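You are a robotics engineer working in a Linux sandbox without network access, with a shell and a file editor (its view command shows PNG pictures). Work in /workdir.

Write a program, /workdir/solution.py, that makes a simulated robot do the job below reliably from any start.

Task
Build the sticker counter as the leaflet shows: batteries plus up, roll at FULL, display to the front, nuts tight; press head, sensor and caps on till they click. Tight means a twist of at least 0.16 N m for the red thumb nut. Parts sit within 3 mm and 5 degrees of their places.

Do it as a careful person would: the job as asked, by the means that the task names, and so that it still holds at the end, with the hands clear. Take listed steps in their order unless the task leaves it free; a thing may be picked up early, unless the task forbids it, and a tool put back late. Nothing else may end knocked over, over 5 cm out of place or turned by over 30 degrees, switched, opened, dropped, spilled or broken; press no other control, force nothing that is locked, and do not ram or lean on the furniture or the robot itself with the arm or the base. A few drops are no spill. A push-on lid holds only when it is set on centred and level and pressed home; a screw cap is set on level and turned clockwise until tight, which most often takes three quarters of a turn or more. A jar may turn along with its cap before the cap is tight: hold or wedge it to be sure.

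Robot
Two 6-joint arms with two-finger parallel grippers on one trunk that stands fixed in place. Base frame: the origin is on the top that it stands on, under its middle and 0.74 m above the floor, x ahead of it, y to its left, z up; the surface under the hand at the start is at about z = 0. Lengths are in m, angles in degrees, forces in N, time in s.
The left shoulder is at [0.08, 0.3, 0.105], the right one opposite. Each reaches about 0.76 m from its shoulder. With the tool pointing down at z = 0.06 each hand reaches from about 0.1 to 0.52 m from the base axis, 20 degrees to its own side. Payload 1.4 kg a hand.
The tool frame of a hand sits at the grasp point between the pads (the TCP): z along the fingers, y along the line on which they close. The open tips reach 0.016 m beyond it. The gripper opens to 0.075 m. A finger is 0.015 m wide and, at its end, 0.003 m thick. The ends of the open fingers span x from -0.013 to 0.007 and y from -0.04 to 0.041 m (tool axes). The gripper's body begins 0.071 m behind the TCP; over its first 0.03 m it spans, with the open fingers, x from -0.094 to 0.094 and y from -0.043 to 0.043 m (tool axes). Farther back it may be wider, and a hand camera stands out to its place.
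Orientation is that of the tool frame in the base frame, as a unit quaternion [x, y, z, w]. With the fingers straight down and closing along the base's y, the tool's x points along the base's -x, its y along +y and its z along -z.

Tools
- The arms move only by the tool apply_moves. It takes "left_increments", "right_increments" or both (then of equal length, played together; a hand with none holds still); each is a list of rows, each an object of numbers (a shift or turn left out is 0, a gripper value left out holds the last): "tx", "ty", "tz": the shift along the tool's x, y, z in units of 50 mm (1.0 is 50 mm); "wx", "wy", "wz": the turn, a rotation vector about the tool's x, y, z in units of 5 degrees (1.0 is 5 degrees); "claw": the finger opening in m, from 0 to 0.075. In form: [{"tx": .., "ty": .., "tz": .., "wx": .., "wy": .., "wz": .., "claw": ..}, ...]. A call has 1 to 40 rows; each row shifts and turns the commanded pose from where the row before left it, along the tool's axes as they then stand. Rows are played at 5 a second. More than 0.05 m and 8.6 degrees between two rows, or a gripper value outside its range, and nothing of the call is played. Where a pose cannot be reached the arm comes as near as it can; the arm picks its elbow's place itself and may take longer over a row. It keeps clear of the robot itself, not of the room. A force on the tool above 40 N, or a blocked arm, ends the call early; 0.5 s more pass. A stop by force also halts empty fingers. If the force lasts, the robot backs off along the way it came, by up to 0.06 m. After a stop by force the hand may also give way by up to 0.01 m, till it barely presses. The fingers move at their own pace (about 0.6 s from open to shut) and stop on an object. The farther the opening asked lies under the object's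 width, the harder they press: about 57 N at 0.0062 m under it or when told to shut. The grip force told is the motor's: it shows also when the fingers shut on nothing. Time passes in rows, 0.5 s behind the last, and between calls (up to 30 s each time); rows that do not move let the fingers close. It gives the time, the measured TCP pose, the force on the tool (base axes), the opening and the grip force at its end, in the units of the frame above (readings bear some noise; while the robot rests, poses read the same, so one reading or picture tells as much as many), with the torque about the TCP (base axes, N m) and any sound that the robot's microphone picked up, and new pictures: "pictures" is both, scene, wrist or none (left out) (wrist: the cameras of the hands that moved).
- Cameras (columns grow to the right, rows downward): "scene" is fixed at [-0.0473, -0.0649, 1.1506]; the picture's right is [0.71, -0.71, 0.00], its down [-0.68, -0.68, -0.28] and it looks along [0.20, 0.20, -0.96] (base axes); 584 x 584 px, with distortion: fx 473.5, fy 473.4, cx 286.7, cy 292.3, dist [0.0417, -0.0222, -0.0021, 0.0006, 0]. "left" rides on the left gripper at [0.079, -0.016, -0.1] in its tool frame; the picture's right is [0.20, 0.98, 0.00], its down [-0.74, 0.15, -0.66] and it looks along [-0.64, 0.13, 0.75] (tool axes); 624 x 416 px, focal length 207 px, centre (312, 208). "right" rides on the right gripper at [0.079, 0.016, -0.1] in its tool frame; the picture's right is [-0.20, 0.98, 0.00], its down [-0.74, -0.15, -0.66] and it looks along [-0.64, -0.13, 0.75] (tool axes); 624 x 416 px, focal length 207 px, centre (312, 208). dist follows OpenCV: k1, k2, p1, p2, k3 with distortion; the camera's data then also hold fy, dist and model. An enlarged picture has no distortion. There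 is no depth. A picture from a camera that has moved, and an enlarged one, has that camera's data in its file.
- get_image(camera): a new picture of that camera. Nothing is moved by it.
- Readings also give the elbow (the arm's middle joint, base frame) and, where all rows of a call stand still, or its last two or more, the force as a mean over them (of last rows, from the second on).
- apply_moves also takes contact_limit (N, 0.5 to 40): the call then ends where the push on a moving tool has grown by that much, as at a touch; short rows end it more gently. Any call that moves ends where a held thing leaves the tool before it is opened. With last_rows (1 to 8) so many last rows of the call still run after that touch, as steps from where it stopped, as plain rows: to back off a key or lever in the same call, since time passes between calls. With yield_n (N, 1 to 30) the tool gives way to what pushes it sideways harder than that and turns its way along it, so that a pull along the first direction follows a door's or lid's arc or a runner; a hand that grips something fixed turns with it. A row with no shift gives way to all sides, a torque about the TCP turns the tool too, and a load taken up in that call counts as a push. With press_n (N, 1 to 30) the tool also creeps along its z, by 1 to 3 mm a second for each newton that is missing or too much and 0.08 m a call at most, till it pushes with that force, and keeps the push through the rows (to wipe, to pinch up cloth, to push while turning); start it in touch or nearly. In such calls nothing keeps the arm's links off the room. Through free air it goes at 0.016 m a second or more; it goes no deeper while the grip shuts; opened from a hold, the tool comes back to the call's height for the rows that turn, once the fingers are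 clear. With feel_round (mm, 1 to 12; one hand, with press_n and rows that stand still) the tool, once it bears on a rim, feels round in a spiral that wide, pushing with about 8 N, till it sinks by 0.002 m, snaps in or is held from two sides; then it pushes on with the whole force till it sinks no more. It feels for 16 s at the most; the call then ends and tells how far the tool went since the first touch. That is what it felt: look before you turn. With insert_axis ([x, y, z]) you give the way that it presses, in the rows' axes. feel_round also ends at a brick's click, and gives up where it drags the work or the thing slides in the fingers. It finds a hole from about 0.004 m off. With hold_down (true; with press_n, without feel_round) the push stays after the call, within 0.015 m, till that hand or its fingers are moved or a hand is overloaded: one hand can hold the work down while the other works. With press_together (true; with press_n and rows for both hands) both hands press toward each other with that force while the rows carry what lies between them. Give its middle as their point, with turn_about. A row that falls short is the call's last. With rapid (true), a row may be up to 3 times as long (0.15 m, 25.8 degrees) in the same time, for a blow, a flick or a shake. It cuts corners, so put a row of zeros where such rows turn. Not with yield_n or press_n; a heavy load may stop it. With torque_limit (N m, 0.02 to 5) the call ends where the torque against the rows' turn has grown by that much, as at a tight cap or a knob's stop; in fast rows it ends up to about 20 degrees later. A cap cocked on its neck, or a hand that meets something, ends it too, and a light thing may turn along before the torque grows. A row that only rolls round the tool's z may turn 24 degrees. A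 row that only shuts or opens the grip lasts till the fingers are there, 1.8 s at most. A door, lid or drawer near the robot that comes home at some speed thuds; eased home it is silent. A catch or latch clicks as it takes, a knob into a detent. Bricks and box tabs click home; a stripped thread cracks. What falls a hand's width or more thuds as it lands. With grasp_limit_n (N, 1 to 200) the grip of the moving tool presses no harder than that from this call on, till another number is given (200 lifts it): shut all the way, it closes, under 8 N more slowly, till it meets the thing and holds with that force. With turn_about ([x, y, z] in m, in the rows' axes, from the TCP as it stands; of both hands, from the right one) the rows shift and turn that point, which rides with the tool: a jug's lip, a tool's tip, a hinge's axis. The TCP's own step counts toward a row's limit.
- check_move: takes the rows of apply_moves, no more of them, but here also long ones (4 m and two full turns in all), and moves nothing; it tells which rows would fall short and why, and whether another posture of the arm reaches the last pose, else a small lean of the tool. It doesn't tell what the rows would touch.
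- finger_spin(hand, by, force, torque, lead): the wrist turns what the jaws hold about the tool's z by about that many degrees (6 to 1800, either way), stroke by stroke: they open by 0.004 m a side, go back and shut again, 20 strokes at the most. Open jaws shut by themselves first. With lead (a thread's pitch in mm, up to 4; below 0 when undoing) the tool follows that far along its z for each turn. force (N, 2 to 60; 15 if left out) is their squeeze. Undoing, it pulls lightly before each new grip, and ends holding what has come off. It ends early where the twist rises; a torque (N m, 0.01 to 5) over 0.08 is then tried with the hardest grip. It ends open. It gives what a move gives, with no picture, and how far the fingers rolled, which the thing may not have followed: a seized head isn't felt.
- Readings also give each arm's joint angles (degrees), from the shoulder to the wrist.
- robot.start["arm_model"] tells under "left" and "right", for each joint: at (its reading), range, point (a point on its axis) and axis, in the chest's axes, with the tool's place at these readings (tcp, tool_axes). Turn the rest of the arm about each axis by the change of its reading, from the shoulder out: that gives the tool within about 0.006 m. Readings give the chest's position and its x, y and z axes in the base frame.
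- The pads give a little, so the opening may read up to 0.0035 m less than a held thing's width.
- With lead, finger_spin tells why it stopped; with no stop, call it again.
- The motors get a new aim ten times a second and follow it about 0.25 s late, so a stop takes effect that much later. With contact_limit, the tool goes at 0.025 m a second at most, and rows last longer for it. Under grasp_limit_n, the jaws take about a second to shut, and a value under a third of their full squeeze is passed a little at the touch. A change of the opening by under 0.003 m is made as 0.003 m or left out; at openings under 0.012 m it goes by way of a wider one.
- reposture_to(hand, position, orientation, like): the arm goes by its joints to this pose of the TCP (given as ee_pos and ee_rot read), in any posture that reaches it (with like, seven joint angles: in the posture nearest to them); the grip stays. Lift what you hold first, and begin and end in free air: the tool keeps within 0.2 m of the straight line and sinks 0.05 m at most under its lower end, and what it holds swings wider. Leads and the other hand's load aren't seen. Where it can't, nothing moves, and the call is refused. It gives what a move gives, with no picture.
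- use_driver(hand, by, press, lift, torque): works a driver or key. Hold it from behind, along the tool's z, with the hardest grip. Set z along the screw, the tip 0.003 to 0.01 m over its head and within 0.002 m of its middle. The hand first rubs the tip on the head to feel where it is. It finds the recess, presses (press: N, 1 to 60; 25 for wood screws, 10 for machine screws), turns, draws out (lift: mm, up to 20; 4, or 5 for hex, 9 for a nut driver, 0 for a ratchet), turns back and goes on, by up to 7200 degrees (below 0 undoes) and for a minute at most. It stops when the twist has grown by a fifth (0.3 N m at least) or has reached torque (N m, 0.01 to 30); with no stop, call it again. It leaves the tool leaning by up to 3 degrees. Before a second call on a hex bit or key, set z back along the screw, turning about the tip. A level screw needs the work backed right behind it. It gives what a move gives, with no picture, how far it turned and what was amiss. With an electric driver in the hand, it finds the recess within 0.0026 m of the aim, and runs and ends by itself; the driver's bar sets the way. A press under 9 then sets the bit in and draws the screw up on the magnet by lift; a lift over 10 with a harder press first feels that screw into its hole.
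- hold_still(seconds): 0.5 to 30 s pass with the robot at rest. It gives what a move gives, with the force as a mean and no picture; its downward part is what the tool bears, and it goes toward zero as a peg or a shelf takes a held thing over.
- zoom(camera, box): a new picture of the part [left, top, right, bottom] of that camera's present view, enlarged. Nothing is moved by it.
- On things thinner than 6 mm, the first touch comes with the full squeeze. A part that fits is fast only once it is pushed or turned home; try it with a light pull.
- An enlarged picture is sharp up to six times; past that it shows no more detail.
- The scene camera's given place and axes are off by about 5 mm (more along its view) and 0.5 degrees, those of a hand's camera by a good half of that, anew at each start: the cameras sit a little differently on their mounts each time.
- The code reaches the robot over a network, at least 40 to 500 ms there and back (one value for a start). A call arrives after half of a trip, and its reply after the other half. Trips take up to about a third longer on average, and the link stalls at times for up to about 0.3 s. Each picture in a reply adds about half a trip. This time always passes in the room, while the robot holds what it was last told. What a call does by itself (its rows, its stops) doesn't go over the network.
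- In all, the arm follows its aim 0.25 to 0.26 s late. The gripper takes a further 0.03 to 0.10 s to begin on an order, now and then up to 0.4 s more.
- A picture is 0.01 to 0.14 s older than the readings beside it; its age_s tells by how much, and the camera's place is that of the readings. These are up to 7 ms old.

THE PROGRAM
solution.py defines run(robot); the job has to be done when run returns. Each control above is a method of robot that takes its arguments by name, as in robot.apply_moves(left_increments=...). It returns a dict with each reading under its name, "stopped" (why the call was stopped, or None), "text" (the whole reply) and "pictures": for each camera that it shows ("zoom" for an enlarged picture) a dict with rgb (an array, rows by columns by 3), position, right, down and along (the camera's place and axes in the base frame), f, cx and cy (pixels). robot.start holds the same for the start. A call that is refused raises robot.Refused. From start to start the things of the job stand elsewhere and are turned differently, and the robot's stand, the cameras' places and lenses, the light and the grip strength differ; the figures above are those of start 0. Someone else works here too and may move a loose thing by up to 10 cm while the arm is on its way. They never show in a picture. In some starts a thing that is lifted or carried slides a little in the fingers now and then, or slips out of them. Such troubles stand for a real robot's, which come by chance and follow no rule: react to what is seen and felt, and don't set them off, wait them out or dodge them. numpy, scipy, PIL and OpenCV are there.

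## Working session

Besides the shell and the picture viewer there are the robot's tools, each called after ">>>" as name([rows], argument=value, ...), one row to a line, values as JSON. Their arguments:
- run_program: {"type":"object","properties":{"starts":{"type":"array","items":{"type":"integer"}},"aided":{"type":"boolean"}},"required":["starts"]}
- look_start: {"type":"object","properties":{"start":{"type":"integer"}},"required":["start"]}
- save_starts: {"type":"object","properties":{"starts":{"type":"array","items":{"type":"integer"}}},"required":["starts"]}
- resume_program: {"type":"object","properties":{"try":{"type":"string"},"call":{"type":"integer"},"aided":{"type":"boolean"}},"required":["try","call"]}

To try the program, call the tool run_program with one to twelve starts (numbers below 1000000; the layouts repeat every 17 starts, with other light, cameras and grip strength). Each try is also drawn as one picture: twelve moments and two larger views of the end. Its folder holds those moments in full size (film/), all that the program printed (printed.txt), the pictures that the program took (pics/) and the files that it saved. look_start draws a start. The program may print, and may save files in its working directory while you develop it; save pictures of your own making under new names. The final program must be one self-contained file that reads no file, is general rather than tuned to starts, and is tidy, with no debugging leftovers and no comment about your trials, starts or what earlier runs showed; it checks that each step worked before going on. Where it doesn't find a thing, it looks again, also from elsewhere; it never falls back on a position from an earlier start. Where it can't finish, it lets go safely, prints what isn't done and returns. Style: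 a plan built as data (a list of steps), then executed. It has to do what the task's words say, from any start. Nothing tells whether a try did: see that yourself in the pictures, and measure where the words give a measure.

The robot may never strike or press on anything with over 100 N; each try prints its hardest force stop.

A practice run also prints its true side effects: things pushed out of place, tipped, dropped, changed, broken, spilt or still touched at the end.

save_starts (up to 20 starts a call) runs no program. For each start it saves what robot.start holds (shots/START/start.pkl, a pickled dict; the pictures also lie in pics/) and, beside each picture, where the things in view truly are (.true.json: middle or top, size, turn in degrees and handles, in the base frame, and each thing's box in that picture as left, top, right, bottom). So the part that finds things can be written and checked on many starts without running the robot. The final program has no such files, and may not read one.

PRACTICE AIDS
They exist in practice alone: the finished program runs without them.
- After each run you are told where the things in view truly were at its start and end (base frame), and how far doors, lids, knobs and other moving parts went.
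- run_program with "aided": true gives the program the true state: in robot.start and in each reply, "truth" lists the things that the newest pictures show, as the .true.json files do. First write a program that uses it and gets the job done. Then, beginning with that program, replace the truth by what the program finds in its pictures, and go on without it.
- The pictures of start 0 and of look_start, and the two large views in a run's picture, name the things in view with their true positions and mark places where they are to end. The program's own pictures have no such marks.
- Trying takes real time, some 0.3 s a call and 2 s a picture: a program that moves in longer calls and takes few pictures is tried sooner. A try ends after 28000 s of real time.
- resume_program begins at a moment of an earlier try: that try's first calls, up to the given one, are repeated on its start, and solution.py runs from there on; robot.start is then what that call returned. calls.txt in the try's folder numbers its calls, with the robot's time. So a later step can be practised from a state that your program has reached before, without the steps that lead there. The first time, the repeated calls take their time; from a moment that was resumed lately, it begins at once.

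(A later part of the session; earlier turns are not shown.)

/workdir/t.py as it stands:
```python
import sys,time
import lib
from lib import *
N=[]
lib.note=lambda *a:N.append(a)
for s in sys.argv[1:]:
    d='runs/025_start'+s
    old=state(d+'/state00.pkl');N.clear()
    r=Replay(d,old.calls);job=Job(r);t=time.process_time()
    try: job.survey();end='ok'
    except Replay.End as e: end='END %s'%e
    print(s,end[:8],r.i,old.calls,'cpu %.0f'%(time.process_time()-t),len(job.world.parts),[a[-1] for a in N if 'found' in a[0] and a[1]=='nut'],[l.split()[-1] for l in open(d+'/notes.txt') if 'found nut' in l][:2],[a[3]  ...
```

```bash
cd /workdir && cat src/k_job.py src/l_run.py
```

```text
# ---------------------------------------------------------------- the job

# at: the place on the base; gates: the heights of the part's foot at which it has to pass something; seat: that at
# which it is home (all mm); finish: what is left to do there.
Step = namedtuple("Step", "name kind at gates seat finish")
PLAN = (
    [Step(f"battery {k + 1}", "battery", at, (45.6,), 20.5, "set") for k, at in enumerate(CELLS)]
    + [Step("sensor", "sensor", SOCKET, (29.5,), 20, "click"), Step("head", "head", HOLDER, (71, 45.6), 20, "click")]
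    + [Step(f"bush {k + 1}", "bush", at, (100, 85.3), 20, "set") for k, at in enumerate(SPINDLES)]
    + [Step(f"platter {k + 1}", "platter", at, (100, 85.3), 32, "set") for k, at in enumerate(SPINDLES)]
    + [Step("full roll", "roll", SPINDLES[0], (100, 68), 36, "set"),
       Step("empty core", "core", SPINDLES[1], (100, 68), 36, "set")]
    + [Step(f"flange {k + 1}", "flange", at, (100, 85.3), 70, "set") for k, at in enumerate(SPINDLES)]
    + [Step(f"nut {k + 1}", "nut", at, (100,), 86, "tighten") for k, at in enumerate(SPINDLES)]
    + [Step(f"roller {k + 1}", "roller", at, (78,), 34, "set") for k, at in enumerate(PINS)]
    + [Step(f"cap {k + 1}", "cap", at, (78,), 70, "click") for k, at in enumerate(PINS)]
)
# Ever wider guesses at how a part has moved in the fingers (degrees about their line, mm along the tool's x and z),
# and the fit that is good enough to stop at.
SLIDES = [(grid([0], [0, -2, 2], [0, -2, 2]), 0.6), (grid([0], [-8, -5, -2, 2, 5, 8], [-2, 1, 4, 7, 10]), 0.6),
          (grid(np.arange(-24, 25, 7), [0], [0, 4]), 0.42), (grid(np.arange(-90, 91, 9), [-5, 0, 5], [0, 4, 8]), 0)]
# Where else the base may be, to a hand's measure (mm), and how widely it is sought from there.
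BASE_SHIFTS = [(0, 0, 1), (5, 0, 1), (-5, 0, 1), (0, 5, 1), (0, -5, 1), (0, 0, 3)]
HOVER = 8 * MM
TRIES = 10
PITCH = 1.3  # of the nuts' thread (mm a turn)
SNUG, TIGHT = 0.2, 0.38  # the twists (N m) at which a nut is at its seat and, with the joints' friction, surely tight


def on_axis(step, height, spin=0.0):
    """The pose on the base of a step's part with its foot at a height (mm)."""
    return upright(*np.multiply([*step.at, height], MM), spin)


def rise_of(step):
    """How far the hand goes straight up from a part that it has fitted."""
    return max((step.gates[0] - step.seat) * MM + HOVER, lift_of(step.kind, np.eye(4)))


class Job(Eyes):
    def __init__(self, robot):
        super().__init__(robot)
        self.fitted = {}
        self.subject = None  # the loose or held part of the step at hand

    def choose(self, step):
        """The loose part for a step, so that it and its like travel least."""
        parts = self.world.loose(step.kind)
        goals = [(self.world.base.T @ on_axis(s, s.seat))[:3, 3] for s in PLAN[PLAN.index(step):] if s.kind == step.kind]
        if not parts:
            raise DeadEnd(f"no {step.kind} was found")
        return min(itertools.permutations(parts),
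                   key=lambda row: sum(norm(p.T[:3, 3] - g) ** 2 for p, g in zip(row, goals)) - (row[0].T[2, 3] > 0.012))[0]

    def pick(self, part, stance):
        arm, kind = self.arms[stance.arm], part.kind
        part.T, lift = stance.rest, lift_of(kind, stance.rest) * UP
        self.travel(arm, shifted(part.T @ stance.tool, lift), min(stance.opening, 0.075))
        view = self.picture(arm, part.box(0.012))
        fit = observe(kind, part.T, view, 0.01, self.world.screens([part])).fit
        note('   hover', '0 sup %.2f' % fit.support, (fit.T - part.T)[:3, 3] / MM, untwist(inv(part.T) @ fit.T)[:3] / DEG)
        dev.show(view, [(part.model, fit.T)])
        if fit.support < 0.25:
            raise PartMoved(f"the {kind} is not where it was")
        T = fit.T
        if not stands(T):  # one view tells the depth of a fallen part poorly
            rise, sight = (middle_of(kind, T) - middle_of(kind, part.T))[2], view.T[:3, 3] - middle_of(kind, T)
            T = shifted(T, sight / sight[2] * (np.clip(rise, -4 * MM, 6 * MM) - rise))
        grasp = T @ stance.tool
        self.world.awkward.append(grasp)
        for goal, options in ((shifted(grasp, lift), {}), (shifted(grasp, 2 * MM * UP), {"contact_limit": 6})):
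            if not arm.move(goal, **options):
                raise Setback(f"the fingers met something on their way to the {kind}")
            if arm.short and norm((arm.T - goal)[:3, 3]) > min(2 + 2 * len(self.world.awkward), 9) * MM:
                raise Awkward(f"the hand can't get to the {kind} this way")
        arm.settle(grasp[:3, 3], 0.8 * MM)
        arm.grip(0.0, grasp_limit_n=GRASPS[kind].force)
        note('   gripped', arm.width / MM, 'F', arm.force)
        if abs(arm.width - stance.width + 0.001) > 0.004:
            raise Setback(f"the fingers missed the {kind}")
        self.world.awkward.pop()
        part.grip, part.stance, part.width, arm.load = inv(arm.T) @ T, stance, arm.width, part
        part.grip[1, 3] -= middle_of(kind, part.grip)[1]
        arm.shift(lift)
        arm.recentre()

    def measure_load(self, arm, view):
        """Finds how the part sits in the fingers; it may have slid or swung there."""
        part, tool, pinch = arm.load, view.T @ inv(arm.kinematics.mount), pose(None, PINCH)
        A = adjoint(inv(pinch) @ part.grip)
        prior = A.T @ spread([0.4, 1.5, 0.6], [2.5, 0.6, 2]) @ A
        best = (-1, None)
        for slides, enough in SLIDES:
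            for swing, x, z in slides:
                T = tool @ pinch @ pose(rot([0, swing * DEG, 0]), (x * MM, 0, z * MM)) @ inv(pinch) @ part.grip
                fit = fit_part(part.kind, T, view, prior, (3, 2, 1))
                best = max(best, (fit.support - 0.002 * norm([min(abs(swing), 30), x, z]), fit), key=lambda b: b[0])
            if best[0] > enough:
                break
        note('   in hand', 'sup %.2f n %d' % (best[1].support, best[1].count), untwist(inv(pinch) @ inv(tool) @ best[1].T @ inv(part.grip) @ pinch) / np.repeat([DEG, MM], 3), len(slides))
        part.grip = inv(tool) @ best[1].T
        part.T = arm.T @ part.grip

    def put_down(self, arm, stance):
        """Lays or stands the held part on the table."""
        part, kind = arm.load, arm.load.kind
        lift = lift_of(kind, stance.rest) * UP
        self.travel(arm, shifted(stance.rest @ stance.tool, lift))
        part.T = arm.T @ part.grip
        view = arm.picture(part.box(0.006))
        self.measure_load(arm, view)
        dev.show(view, [(part.model, part.T)])
        askew = turn_onto(part.T[:3, 2], stance.rest[:3, 2])
        if norm(askew) > stance.slack + 12 * DEG:
            raise Setback(f"the {kind} has swung in the fingers")
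        if norm(askew) > stance.slack + 2 * DEG:
            arm.move(pose(rot(askew - unit(askew) * stance.slack) @ arm.T[:3, :3], arm.T[:3, 3]))
        for limit in (4, 8):
            arm.shift(-(underside(kind, arm.T @ part.grip) + 8 * MM) * UP, 0.003, contact_limit=limit)
            note('   down at %.1f askew %.0f' % (underside(kind, arm.T @ part.grip) / MM, norm(askew) / DEG))
            if underside(kind, arm.T @ part.grip) < 8 * MM:
                self.let_go(arm, lift)
                part.T = settled(kind, part.T, middle_of(kind, part.T) * [1, 1, 0])
                return
        self.world.bare &= norm((MAP - part.T[:3, 3])[..., :2]) > 0.04
        raise Setback(f"the place for the {kind} is taken")

    def let_go(self, arm, lift):
        part = arm.load
        arm.ease()
        part.T, part.grip, arm.load = arm.T @ part.grip, None, None
        arm.grip(arm.width + RELEASE)
        arm.shift(lift)
        arm.recentre()

    def sight_base(self, views, held=(), last=None):
        """The pose of the base in the measure of the hand that took the views, the first of which is a whole one.
        last: where that hand saw it just before."""
        world, best = self.world, Fit(None, None, 0, 0)
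        model, others = world.assembly(), [(part.model, part.T) for part in [*world.loose(), *held]]
        for x, y, leeway in BASE_SHIFTS:
            T = (world.base.T if last is None else last) @ upright(x * MM, y * MM)
            reaches = (8, 4, 2) if leeway == 1 else (20, 12, 6, 3)
            rough = fit_edges(model, T, views[:1], spread(leeway, 4 * leeway), reaches, others)
            best = max(best, fit_edges(model, rough.T, views, spread(0.5, 2), (3, 2, 1), others), key=lambda fit: fit.support)
            if best.support > 0.62:
                break
        note('   base', 'sup %.2f n %d' % (best.support, best.count), untwist(inv(world.base.T) @ best.T) / np.repeat([DEG, MM], 3), x, y, leeway)
        for view in views[1:]: dev.show(view, others[len(others) - len(held):] + [(model, best.T)])
        if best.support < 0.35:
            raise BaseMoved("the base is not where it was")
        return best.T

    def look_down(self, arm, last=None):
        """Measures the held part and, in the same view, the base under it."""
        part = arm.load
        part.T = arm.T @ part.grip
        views = [arm.picture(), arm.picture(np.r_[part.box(0.004), [part.T[:3, 3] - 0.035 * UP]])]
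        self.measure_load(arm, views[1])
        if not stands(part.T):
            raise Setback(f"the {part.kind} has swung in the fingers")
        return self.sight_base(views, [part], last)

    def lower(self, arm, step, base):
        """Threads the held part through its gates till it is home or sure to slide there.  Returns the base as last seen."""
        part, gates, misses, jams = arm.load, list(step.gates), 0, 0
        spin = 0 if part.kind in BOXES else heading(inv(base) @ arm.T @ part.grip)
        home = step.seat + 2.5 if step.finish == "set" else step.gates[-1] - 3

        def tool(z):
            return base @ on_axis(step, z, spin) @ inv(part.grip)

        def height():
            return put(inv(base), (arm.T @ part.grip)[:3, 3])[2] / MM

        def say(what): off = inv(base @ on_axis(step, 0)) @ arm.T @ part.grip; note('   %s %.1f' % (what, height()), off[:2, 3] / MM, 'tilt', off[:2, 2] / DEG, 'F', arm.force, 'w %.1f' % (arm.width / MM))
        while misses < 15 and jams < 4:
            last = len(gates) == 1
            if misses % 5 < 2:
                arm.move(tool(gates[0] + 3))
                if last and not misses + jams:
                    base = self.look_down(arm, base)
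                arm.settle(tool(gates[0] + 2.5)[:3, 3], 0.5 * MM if last else 1.0 * MM)
                say('over')
            else:
                arm.rub(tool(gates[0])[:3, 3], (0.7 * (misses % 5) - 0.1) * (1 + 0.35 * (misses // 5)) * MM)
                say('rubbed')
            way = ((step.seat - 6 if last else gates[1] + 3) - height()) * MM * base[:3, 2]
            if arm.shift(way, 0.002, contact_limit=5) and not last:
                gates, misses = gates[1:], 0
                continue
            say('stopped at')
            if home < height() and (misses % 5 in (0, 4) or height() < gates[0] - 1.5):
                base = self.look_down(arm, base)
                say('seen')
            if home < height() < gates[0] - 1.5:
                arm.press(10, 4)
                arm.ease()
                say('pushed to')
            if height() <= home or (jams and step.finish == "set" and height() < step.gates[-1] - 5):
                return base
            if height() < gates[0] - 1.5:
                gates = [height(), *[gate for gate in gates[1:] if gate < height() - 4]]
                misses, jams = 0, jams + 1
            else:
                misses += 1
        raise Setback(f"the {part.kind} did not go in")

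    def click(self, arm, step):
        """Presses the held part on till it clicks."""
        for force in (28, 28, 30):
            if "snap" not in arm.sounds:
                arm.press(force, 10)
                arm.ease()
        if "snap" not in arm.sounds:
            raise Setback(f"the {step.kind} did not click")

    def height_of(self, step, part, view, base, heights):
        """The height (mm), near one of the heights, at which a view shows a part in a step's place; infinite if it doesn't."""
        others = self.world.screens([part])
        prior = spread([0.3, 0.3, 1], [0.8, 0.8, 3])
        fit = max((fit_part(part.kind, base @ on_axis(step, z), view, prior, (3, 2, 1), others) for z in heights),
                  key=lambda fit: fit.support)
        note('   placed', 'sup %.2f n %d col %.2f' % (fit.support, fit.count, match(part.kind, fit.T, np.zeros((1, 3)), view, others).score[0]), put(inv(base @ on_axis(step, step.seat)), fit.T[:3, 3]) / MM)
        dev.show(view, [(part.model, fit.T)])
        return put(inv(base), fit.T[:3, 3])[2] / MM if fit.support > 0.42 else np.inf

    def take_as_fitted(self, step, part, height):
        """Books a part that was seen at a height in a step's place, if that is low enough."""
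        if height < (step.gates[0] if step.finish == "tighten" else step.seat + 4):
            self.fitted[step], self.subject = part, None
            part.seat = on_axis(step, height if step.finish == "tighten" else step.seat)
            self.world.move_base(self.world.base.T)
        return step in self.fitted

    def insert(self, step, stance):
        arm, part = self.arms[stance.arm], self.subject
        hover = (step.gates[0] - step.seat) * MM + HOVER
        self.travel(arm, shifted(stance.rest @ stance.tool, hover * UP))
        arm.sounds = ""
        base = self.lower(arm, step, self.look_down(arm))
        self.world.move_base(base)
        if step.finish == "click":
            self.click(arm, step)
            part.clicked = True
        self.let_go(arm, rise_of(step) * UP)
        near = put(inv(base), part.T[:3, 3])[2] / MM if step.finish == "tighten" else step.seat
        height = self.height_of(step, part, self.picture(arm, part.box(0.012)), base, near + np.array([0, -3, 3]))
        if not self.take_as_fitted(step, part, height):
            raise Setback(f"the {part.kind} is not seen in its place")

    def tighten(self, step):
        """Screws a nut down stroke by stroke, tightens it in small steps, and sees that it is at its seat."""
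        nut, opening = self.fitted[step], width_of("nut", 0) + RELEASE
        arm, lean, spins = plan_strokes(self.world, self.arms, nut, self.world.base.T @ on_axis(step, step.seat))
        note('   strokes', arm.side, lean / DEG, spins[[0, -1]] / DEG)
        base, middle = self.world.base.T, len(spins) // 2

        def tool(above, spin):
            return tool_at("nut", base @ on_axis(step, step.seat + above), spin, lean)

        self.travel(arm, tool(30, spins[middle]), opening)
        base = self.sight_base([arm.picture(), arm.picture(nut.box(0.03))])
        arm.move(tool(30, spins[middle]))
        if not arm.move(tool(3, spins[middle]), contact_limit=8):
            raise Setback("the fingers met something on their way to the nut")
        reached, snug, tight = middle, False, False
        for _ in range(int(24 * np.pi / np.ptp(spins))):
            arm.play([arm.aim_for(tool(3, spin)) for spin in spins[reached::-1]])
            arm.recentre()
            arm.settle(tool(3, spins[0])[:3, 3], 1.2 * MM)
            arm.grip(0.0, grasp_limit_n=40 if snug else 20)
            if abs(arm.width - width_of("nut", 0)) > 4 * MM:
                raise Setback("the fingers missed the nut")
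            turns = np.arange(3, 90, 3) * DEG if snug else spins[0] - spins[1:]
            aims = [arm.aim_for(tool(2.5 - PITCH * turn / (2 * np.pi), spins[0] - turn))
                    for turn in turns[turns <= np.ptp(spins)]]
            if snug:
                snug = tight = arm.wring(aims, TIGHT)
            else:
                snug = not arm.play(aims, torque_limit=SNUG)
            reached = int(abs(wrap(spins - heading(inv(base) @ arm.T) + np.pi)).argmin())
            note('   stroke', reached, 'twist %.2f' % arm.twist, (arm.T - tool(3, spins[reached]))[:3, 3] / MM, arm.force)
            arm.grip(opening)
            if tight:
                break
        arm.play([arm.aim_for(tool(4, spin)) for spin in np.linspace(spins[reached], spins[middle], abs(reached - middle) + 1)])
        arm.move(tool(30, spins[middle]))
        views = [arm.picture(), self.picture(arm, nut.box(0.03))]
        nut.seat = on_axis(step, step.seat)
        self.world.move_base(base)
        height = self.height_of(step, nut, views[1], self.sight_base(views, last=base), step.seat + np.arange(0, 11, 2.5))
        if not tight or height > step.seat + 3:
            raise Setback("the nut is not tight")

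    def bring(self, step):
        """Takes a part to its place, by way of the table if one grasp won't do."""
        part = self.subject = self.choose(step)
        for _ in range(6):
            goal = self.world.base.T @ on_axis(step, step.seat)
            carry = plan_carry(self.world, self.arms, part, goal, rise_of(step))
            self.pick(part, carry.start)
            if np.array_equal(carry.end.rest, goal):
                return self.insert(step, carry.end)
            self.put_down(self.arms[carry.end.arm], carry.end)
            if not stands(carry.start.rest):
                views = self.inspect(part)
                if part not in self.world.parts:
                    break
                if part.kind == "head":
                    self.find_display(part, views)
        raise Setback(f"the {part.kind} is not ready to be fitted")

    def check_place(self, step, part):
        """Looks from two sides whether a part is on the axis of its step, and books it there."""
        place = put(self.world.base.T @ on_axis(step, step.seat), 0.7 * part.height * UP)
        for along in self.world.base.T[:3, 1::-1].T:
            views = self.look_at(place, part.radius + 0.04, along)
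            if views:
                base = self.sight_base(views)
                height = self.height_of(step, part, views[1], base, np.arange(step.seat, step.gates[0], 3.5))
                if np.isfinite(height):
                    part.T = self.world.base.T @ on_axis(step, height)
                    self.world.parts.append(part)
                    if step.finish != "click" or part.clicked:
                        self.take_as_fitted(step, part, height)
                    return True
        return False

    def empty_hands(self):
        """Backs both hands out and puts down what they still hold."""
        for arm in self.arms:
            if arm.load:
                arm.load.T = arm.T @ arm.load.grip
            arm.back_out()
        for arm in self.arms:
            if arm.load:
                self.put_down(arm, plan_unload(self.world, self.arms, arm))

    def recover(self, step, setback):
        """Empties the hands and finds out where the base and the step's part are now."""
        world, part = self.world, self.subject
        if isinstance(setback, BaseMoved):
            for arm in self.arms:
                arm.back_out()
            self.find_base()
        was_held = any(arm.holds() for arm in self.arms)
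        self.empty_hands()
        if was_held or step in self.fitted or isinstance(setback, Awkward):
            return
        self.upset = part is not None and not (isinstance(setback, PartMoved) and stands(part.T))
        if part in world.parts:
            part.grip, self.last_seen[part.kind] = None, middle_of(part.kind, part.T)
            world.parts.remove(part)
            if norm((inv(world.base.T @ on_axis(step, 0)) @ part.T)[:2, 3]) < 0.03 and self.check_place(step, part):
                return
        self.search(step.kind)

    def do(self, step):
        if step not in self.fitted:
            self.bring(step)
        if step.finish == "tighten":
            self.tighten(step)

    def persist(self, step):
        """Does a step, and after a setback recovers and tries again, unless it gets nowhere.  Tells whether it was done."""
        self.subject, self.world.awkward, setbacks = None, [], []
        while len(setbacks) < TRIES and sum(isinstance(setback, DeadEnd) for setback in setbacks) < 4:
            try:
                if setbacks:
                    self.recover(step, setbacks[-1])
                self.do(step)
                return True
            except Setback as setback:
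                setbacks.append(setback)
                print(f"{step.name}: {setback}")
                dev.setback(self, step, setback)
        return False

    def leave(self):
        """Lets go of everything and takes the hands out of the way."""
        for _ in range(3):
            try:
                self.empty_hands()
                for arm in self.arms:
                    self.travel(arm, look_pose(arm.side, *PARK), 0.0)
                return
            except Setback as setback:
                print(f"leaving: {setback}")


def run(robot):
    job, steps = Job(robot), list(PLAN)
    for _ in range(3):
        try:
            job.survey()
            break
        except Setback as setback:
            print(f"survey: {setback}")
    while job.world.base is not None and steps and job.persist(steps[0]):
        print(f"{steps.pop(0).name}: done")
    job.leave()
    print("Not done: " + ", ".join(step.name for step in steps) if steps else "The sticker counter is built.")
```

```bash
cd /workdir && nproc && for g in "49 50 51" "52 53 54" "55 56 57" "58 59 60"; do (OMP_NUM_THREADS=1 OPENBLAS_NUM_THREADS=1 timeout 550 python3 t.py $g > /tmp/t_${g// /_}.txt 2>&1 &) ; done; sleep 240; cat /tmp/t_*_*_*.txt
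```

```text
2
49 ok 47 47 cpu 35 20 ['0.71', '0.66'] ['0.72', '0.68'] []
50 ok 48 51 cpu 34 20 ['0.71', '0.51'] ['0.74', '0.54'] ['0.51 -> 0.78 sup 0.71']
51 ok 42 42 cpu 33 20 ['0.72', '0.71'] ['0.75', '0.72'] []
52 ok 42 42 cpu 34 20 ['0.70', '0.67'] ['0.72', '0.69'] []
53 ok 42 42 cpu 32 20 ['0.72', '0.65'] ['0.73', '0.68'] []
54 END  49 49 cpu 40 18 ['0.61', '0.57'] ['0.64', '0.58'] ['0.61 -> 0.00 sup 0.00', '0.57 -> 0.00 sup 0.00']
55 ok 40 40 cpu 33 20 ['0.73', '0.67'] ['0.74', '0.69'] []
56 ok 40 40 cpu 32 20 ['0.70', '0.67'] ['0.71', '0.69'] []
57 ok 42 42 cpu 35 20 ['0.72', '0.70'] ['0.73', '0.72'] []
58 ok 43 43 cpu 46 20 ['0.75', '0.71'] ['0.76', '0.72'] []
59 ok 46 46 cpu 33 20 ['0.69', '0.68'] ['0.71', '0.71'] []
60 ok 47 47 cpu 35 20 ['0.68', '0.66'] ['0.70', '0.68'] []
```

```bash
cd /workdir && python3 final.py && diff solution.py old/solution_026.py; cp solution.py old/solution_028.py; rm -rf old/src_028; cp -r src old/src_028
```

```text
undefined set()
unused local edges {'eye', 'step'}
unused local skin {'eye', 'step'}
unused local edges {'eye'}
unused local edges {'eye'}
2360 lines; longest 130
800c800
<     "green": ((-0.9, -0.08), (-0.45, -0.11), (-1.3, -0.25)),
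---
>     "green": ((-0.9, -0.2), (-0.45, -0.12), (-1.3, -0.3)),
988,989c988
<     turns = [0, -8, 8, -16, 16] if close and (kind in BOXES or abs(T[2, 2]) < 0.5) else [0]
<     turns = np.array(turns + [90, 80, 100] * (len(turns) > 1 and kind not in BOXES)) * DEG
---
>     turns = np.array([0, -8, 8, -16, 16] if close and (kind in BOXES or abs(T[2, 2]) < 0.5) else [0]) * DEG
1734c1733
< SHELVES = (0.02, 0.036, 0.073, 0.004)  # where a part can land: on the plate, a platter or flange in place, or a loose one
---
> SHELVES = (0.02, 0.036, 0.073)  # where on the base a part can land: on the plate, a platter or a flange
1864c1863
<             for level in (0.0, *SHELVES) if self.upset else (0.0,):
---
>             for level in (0.0, *SHELVES)[:4 if self.upset else 1]:
```

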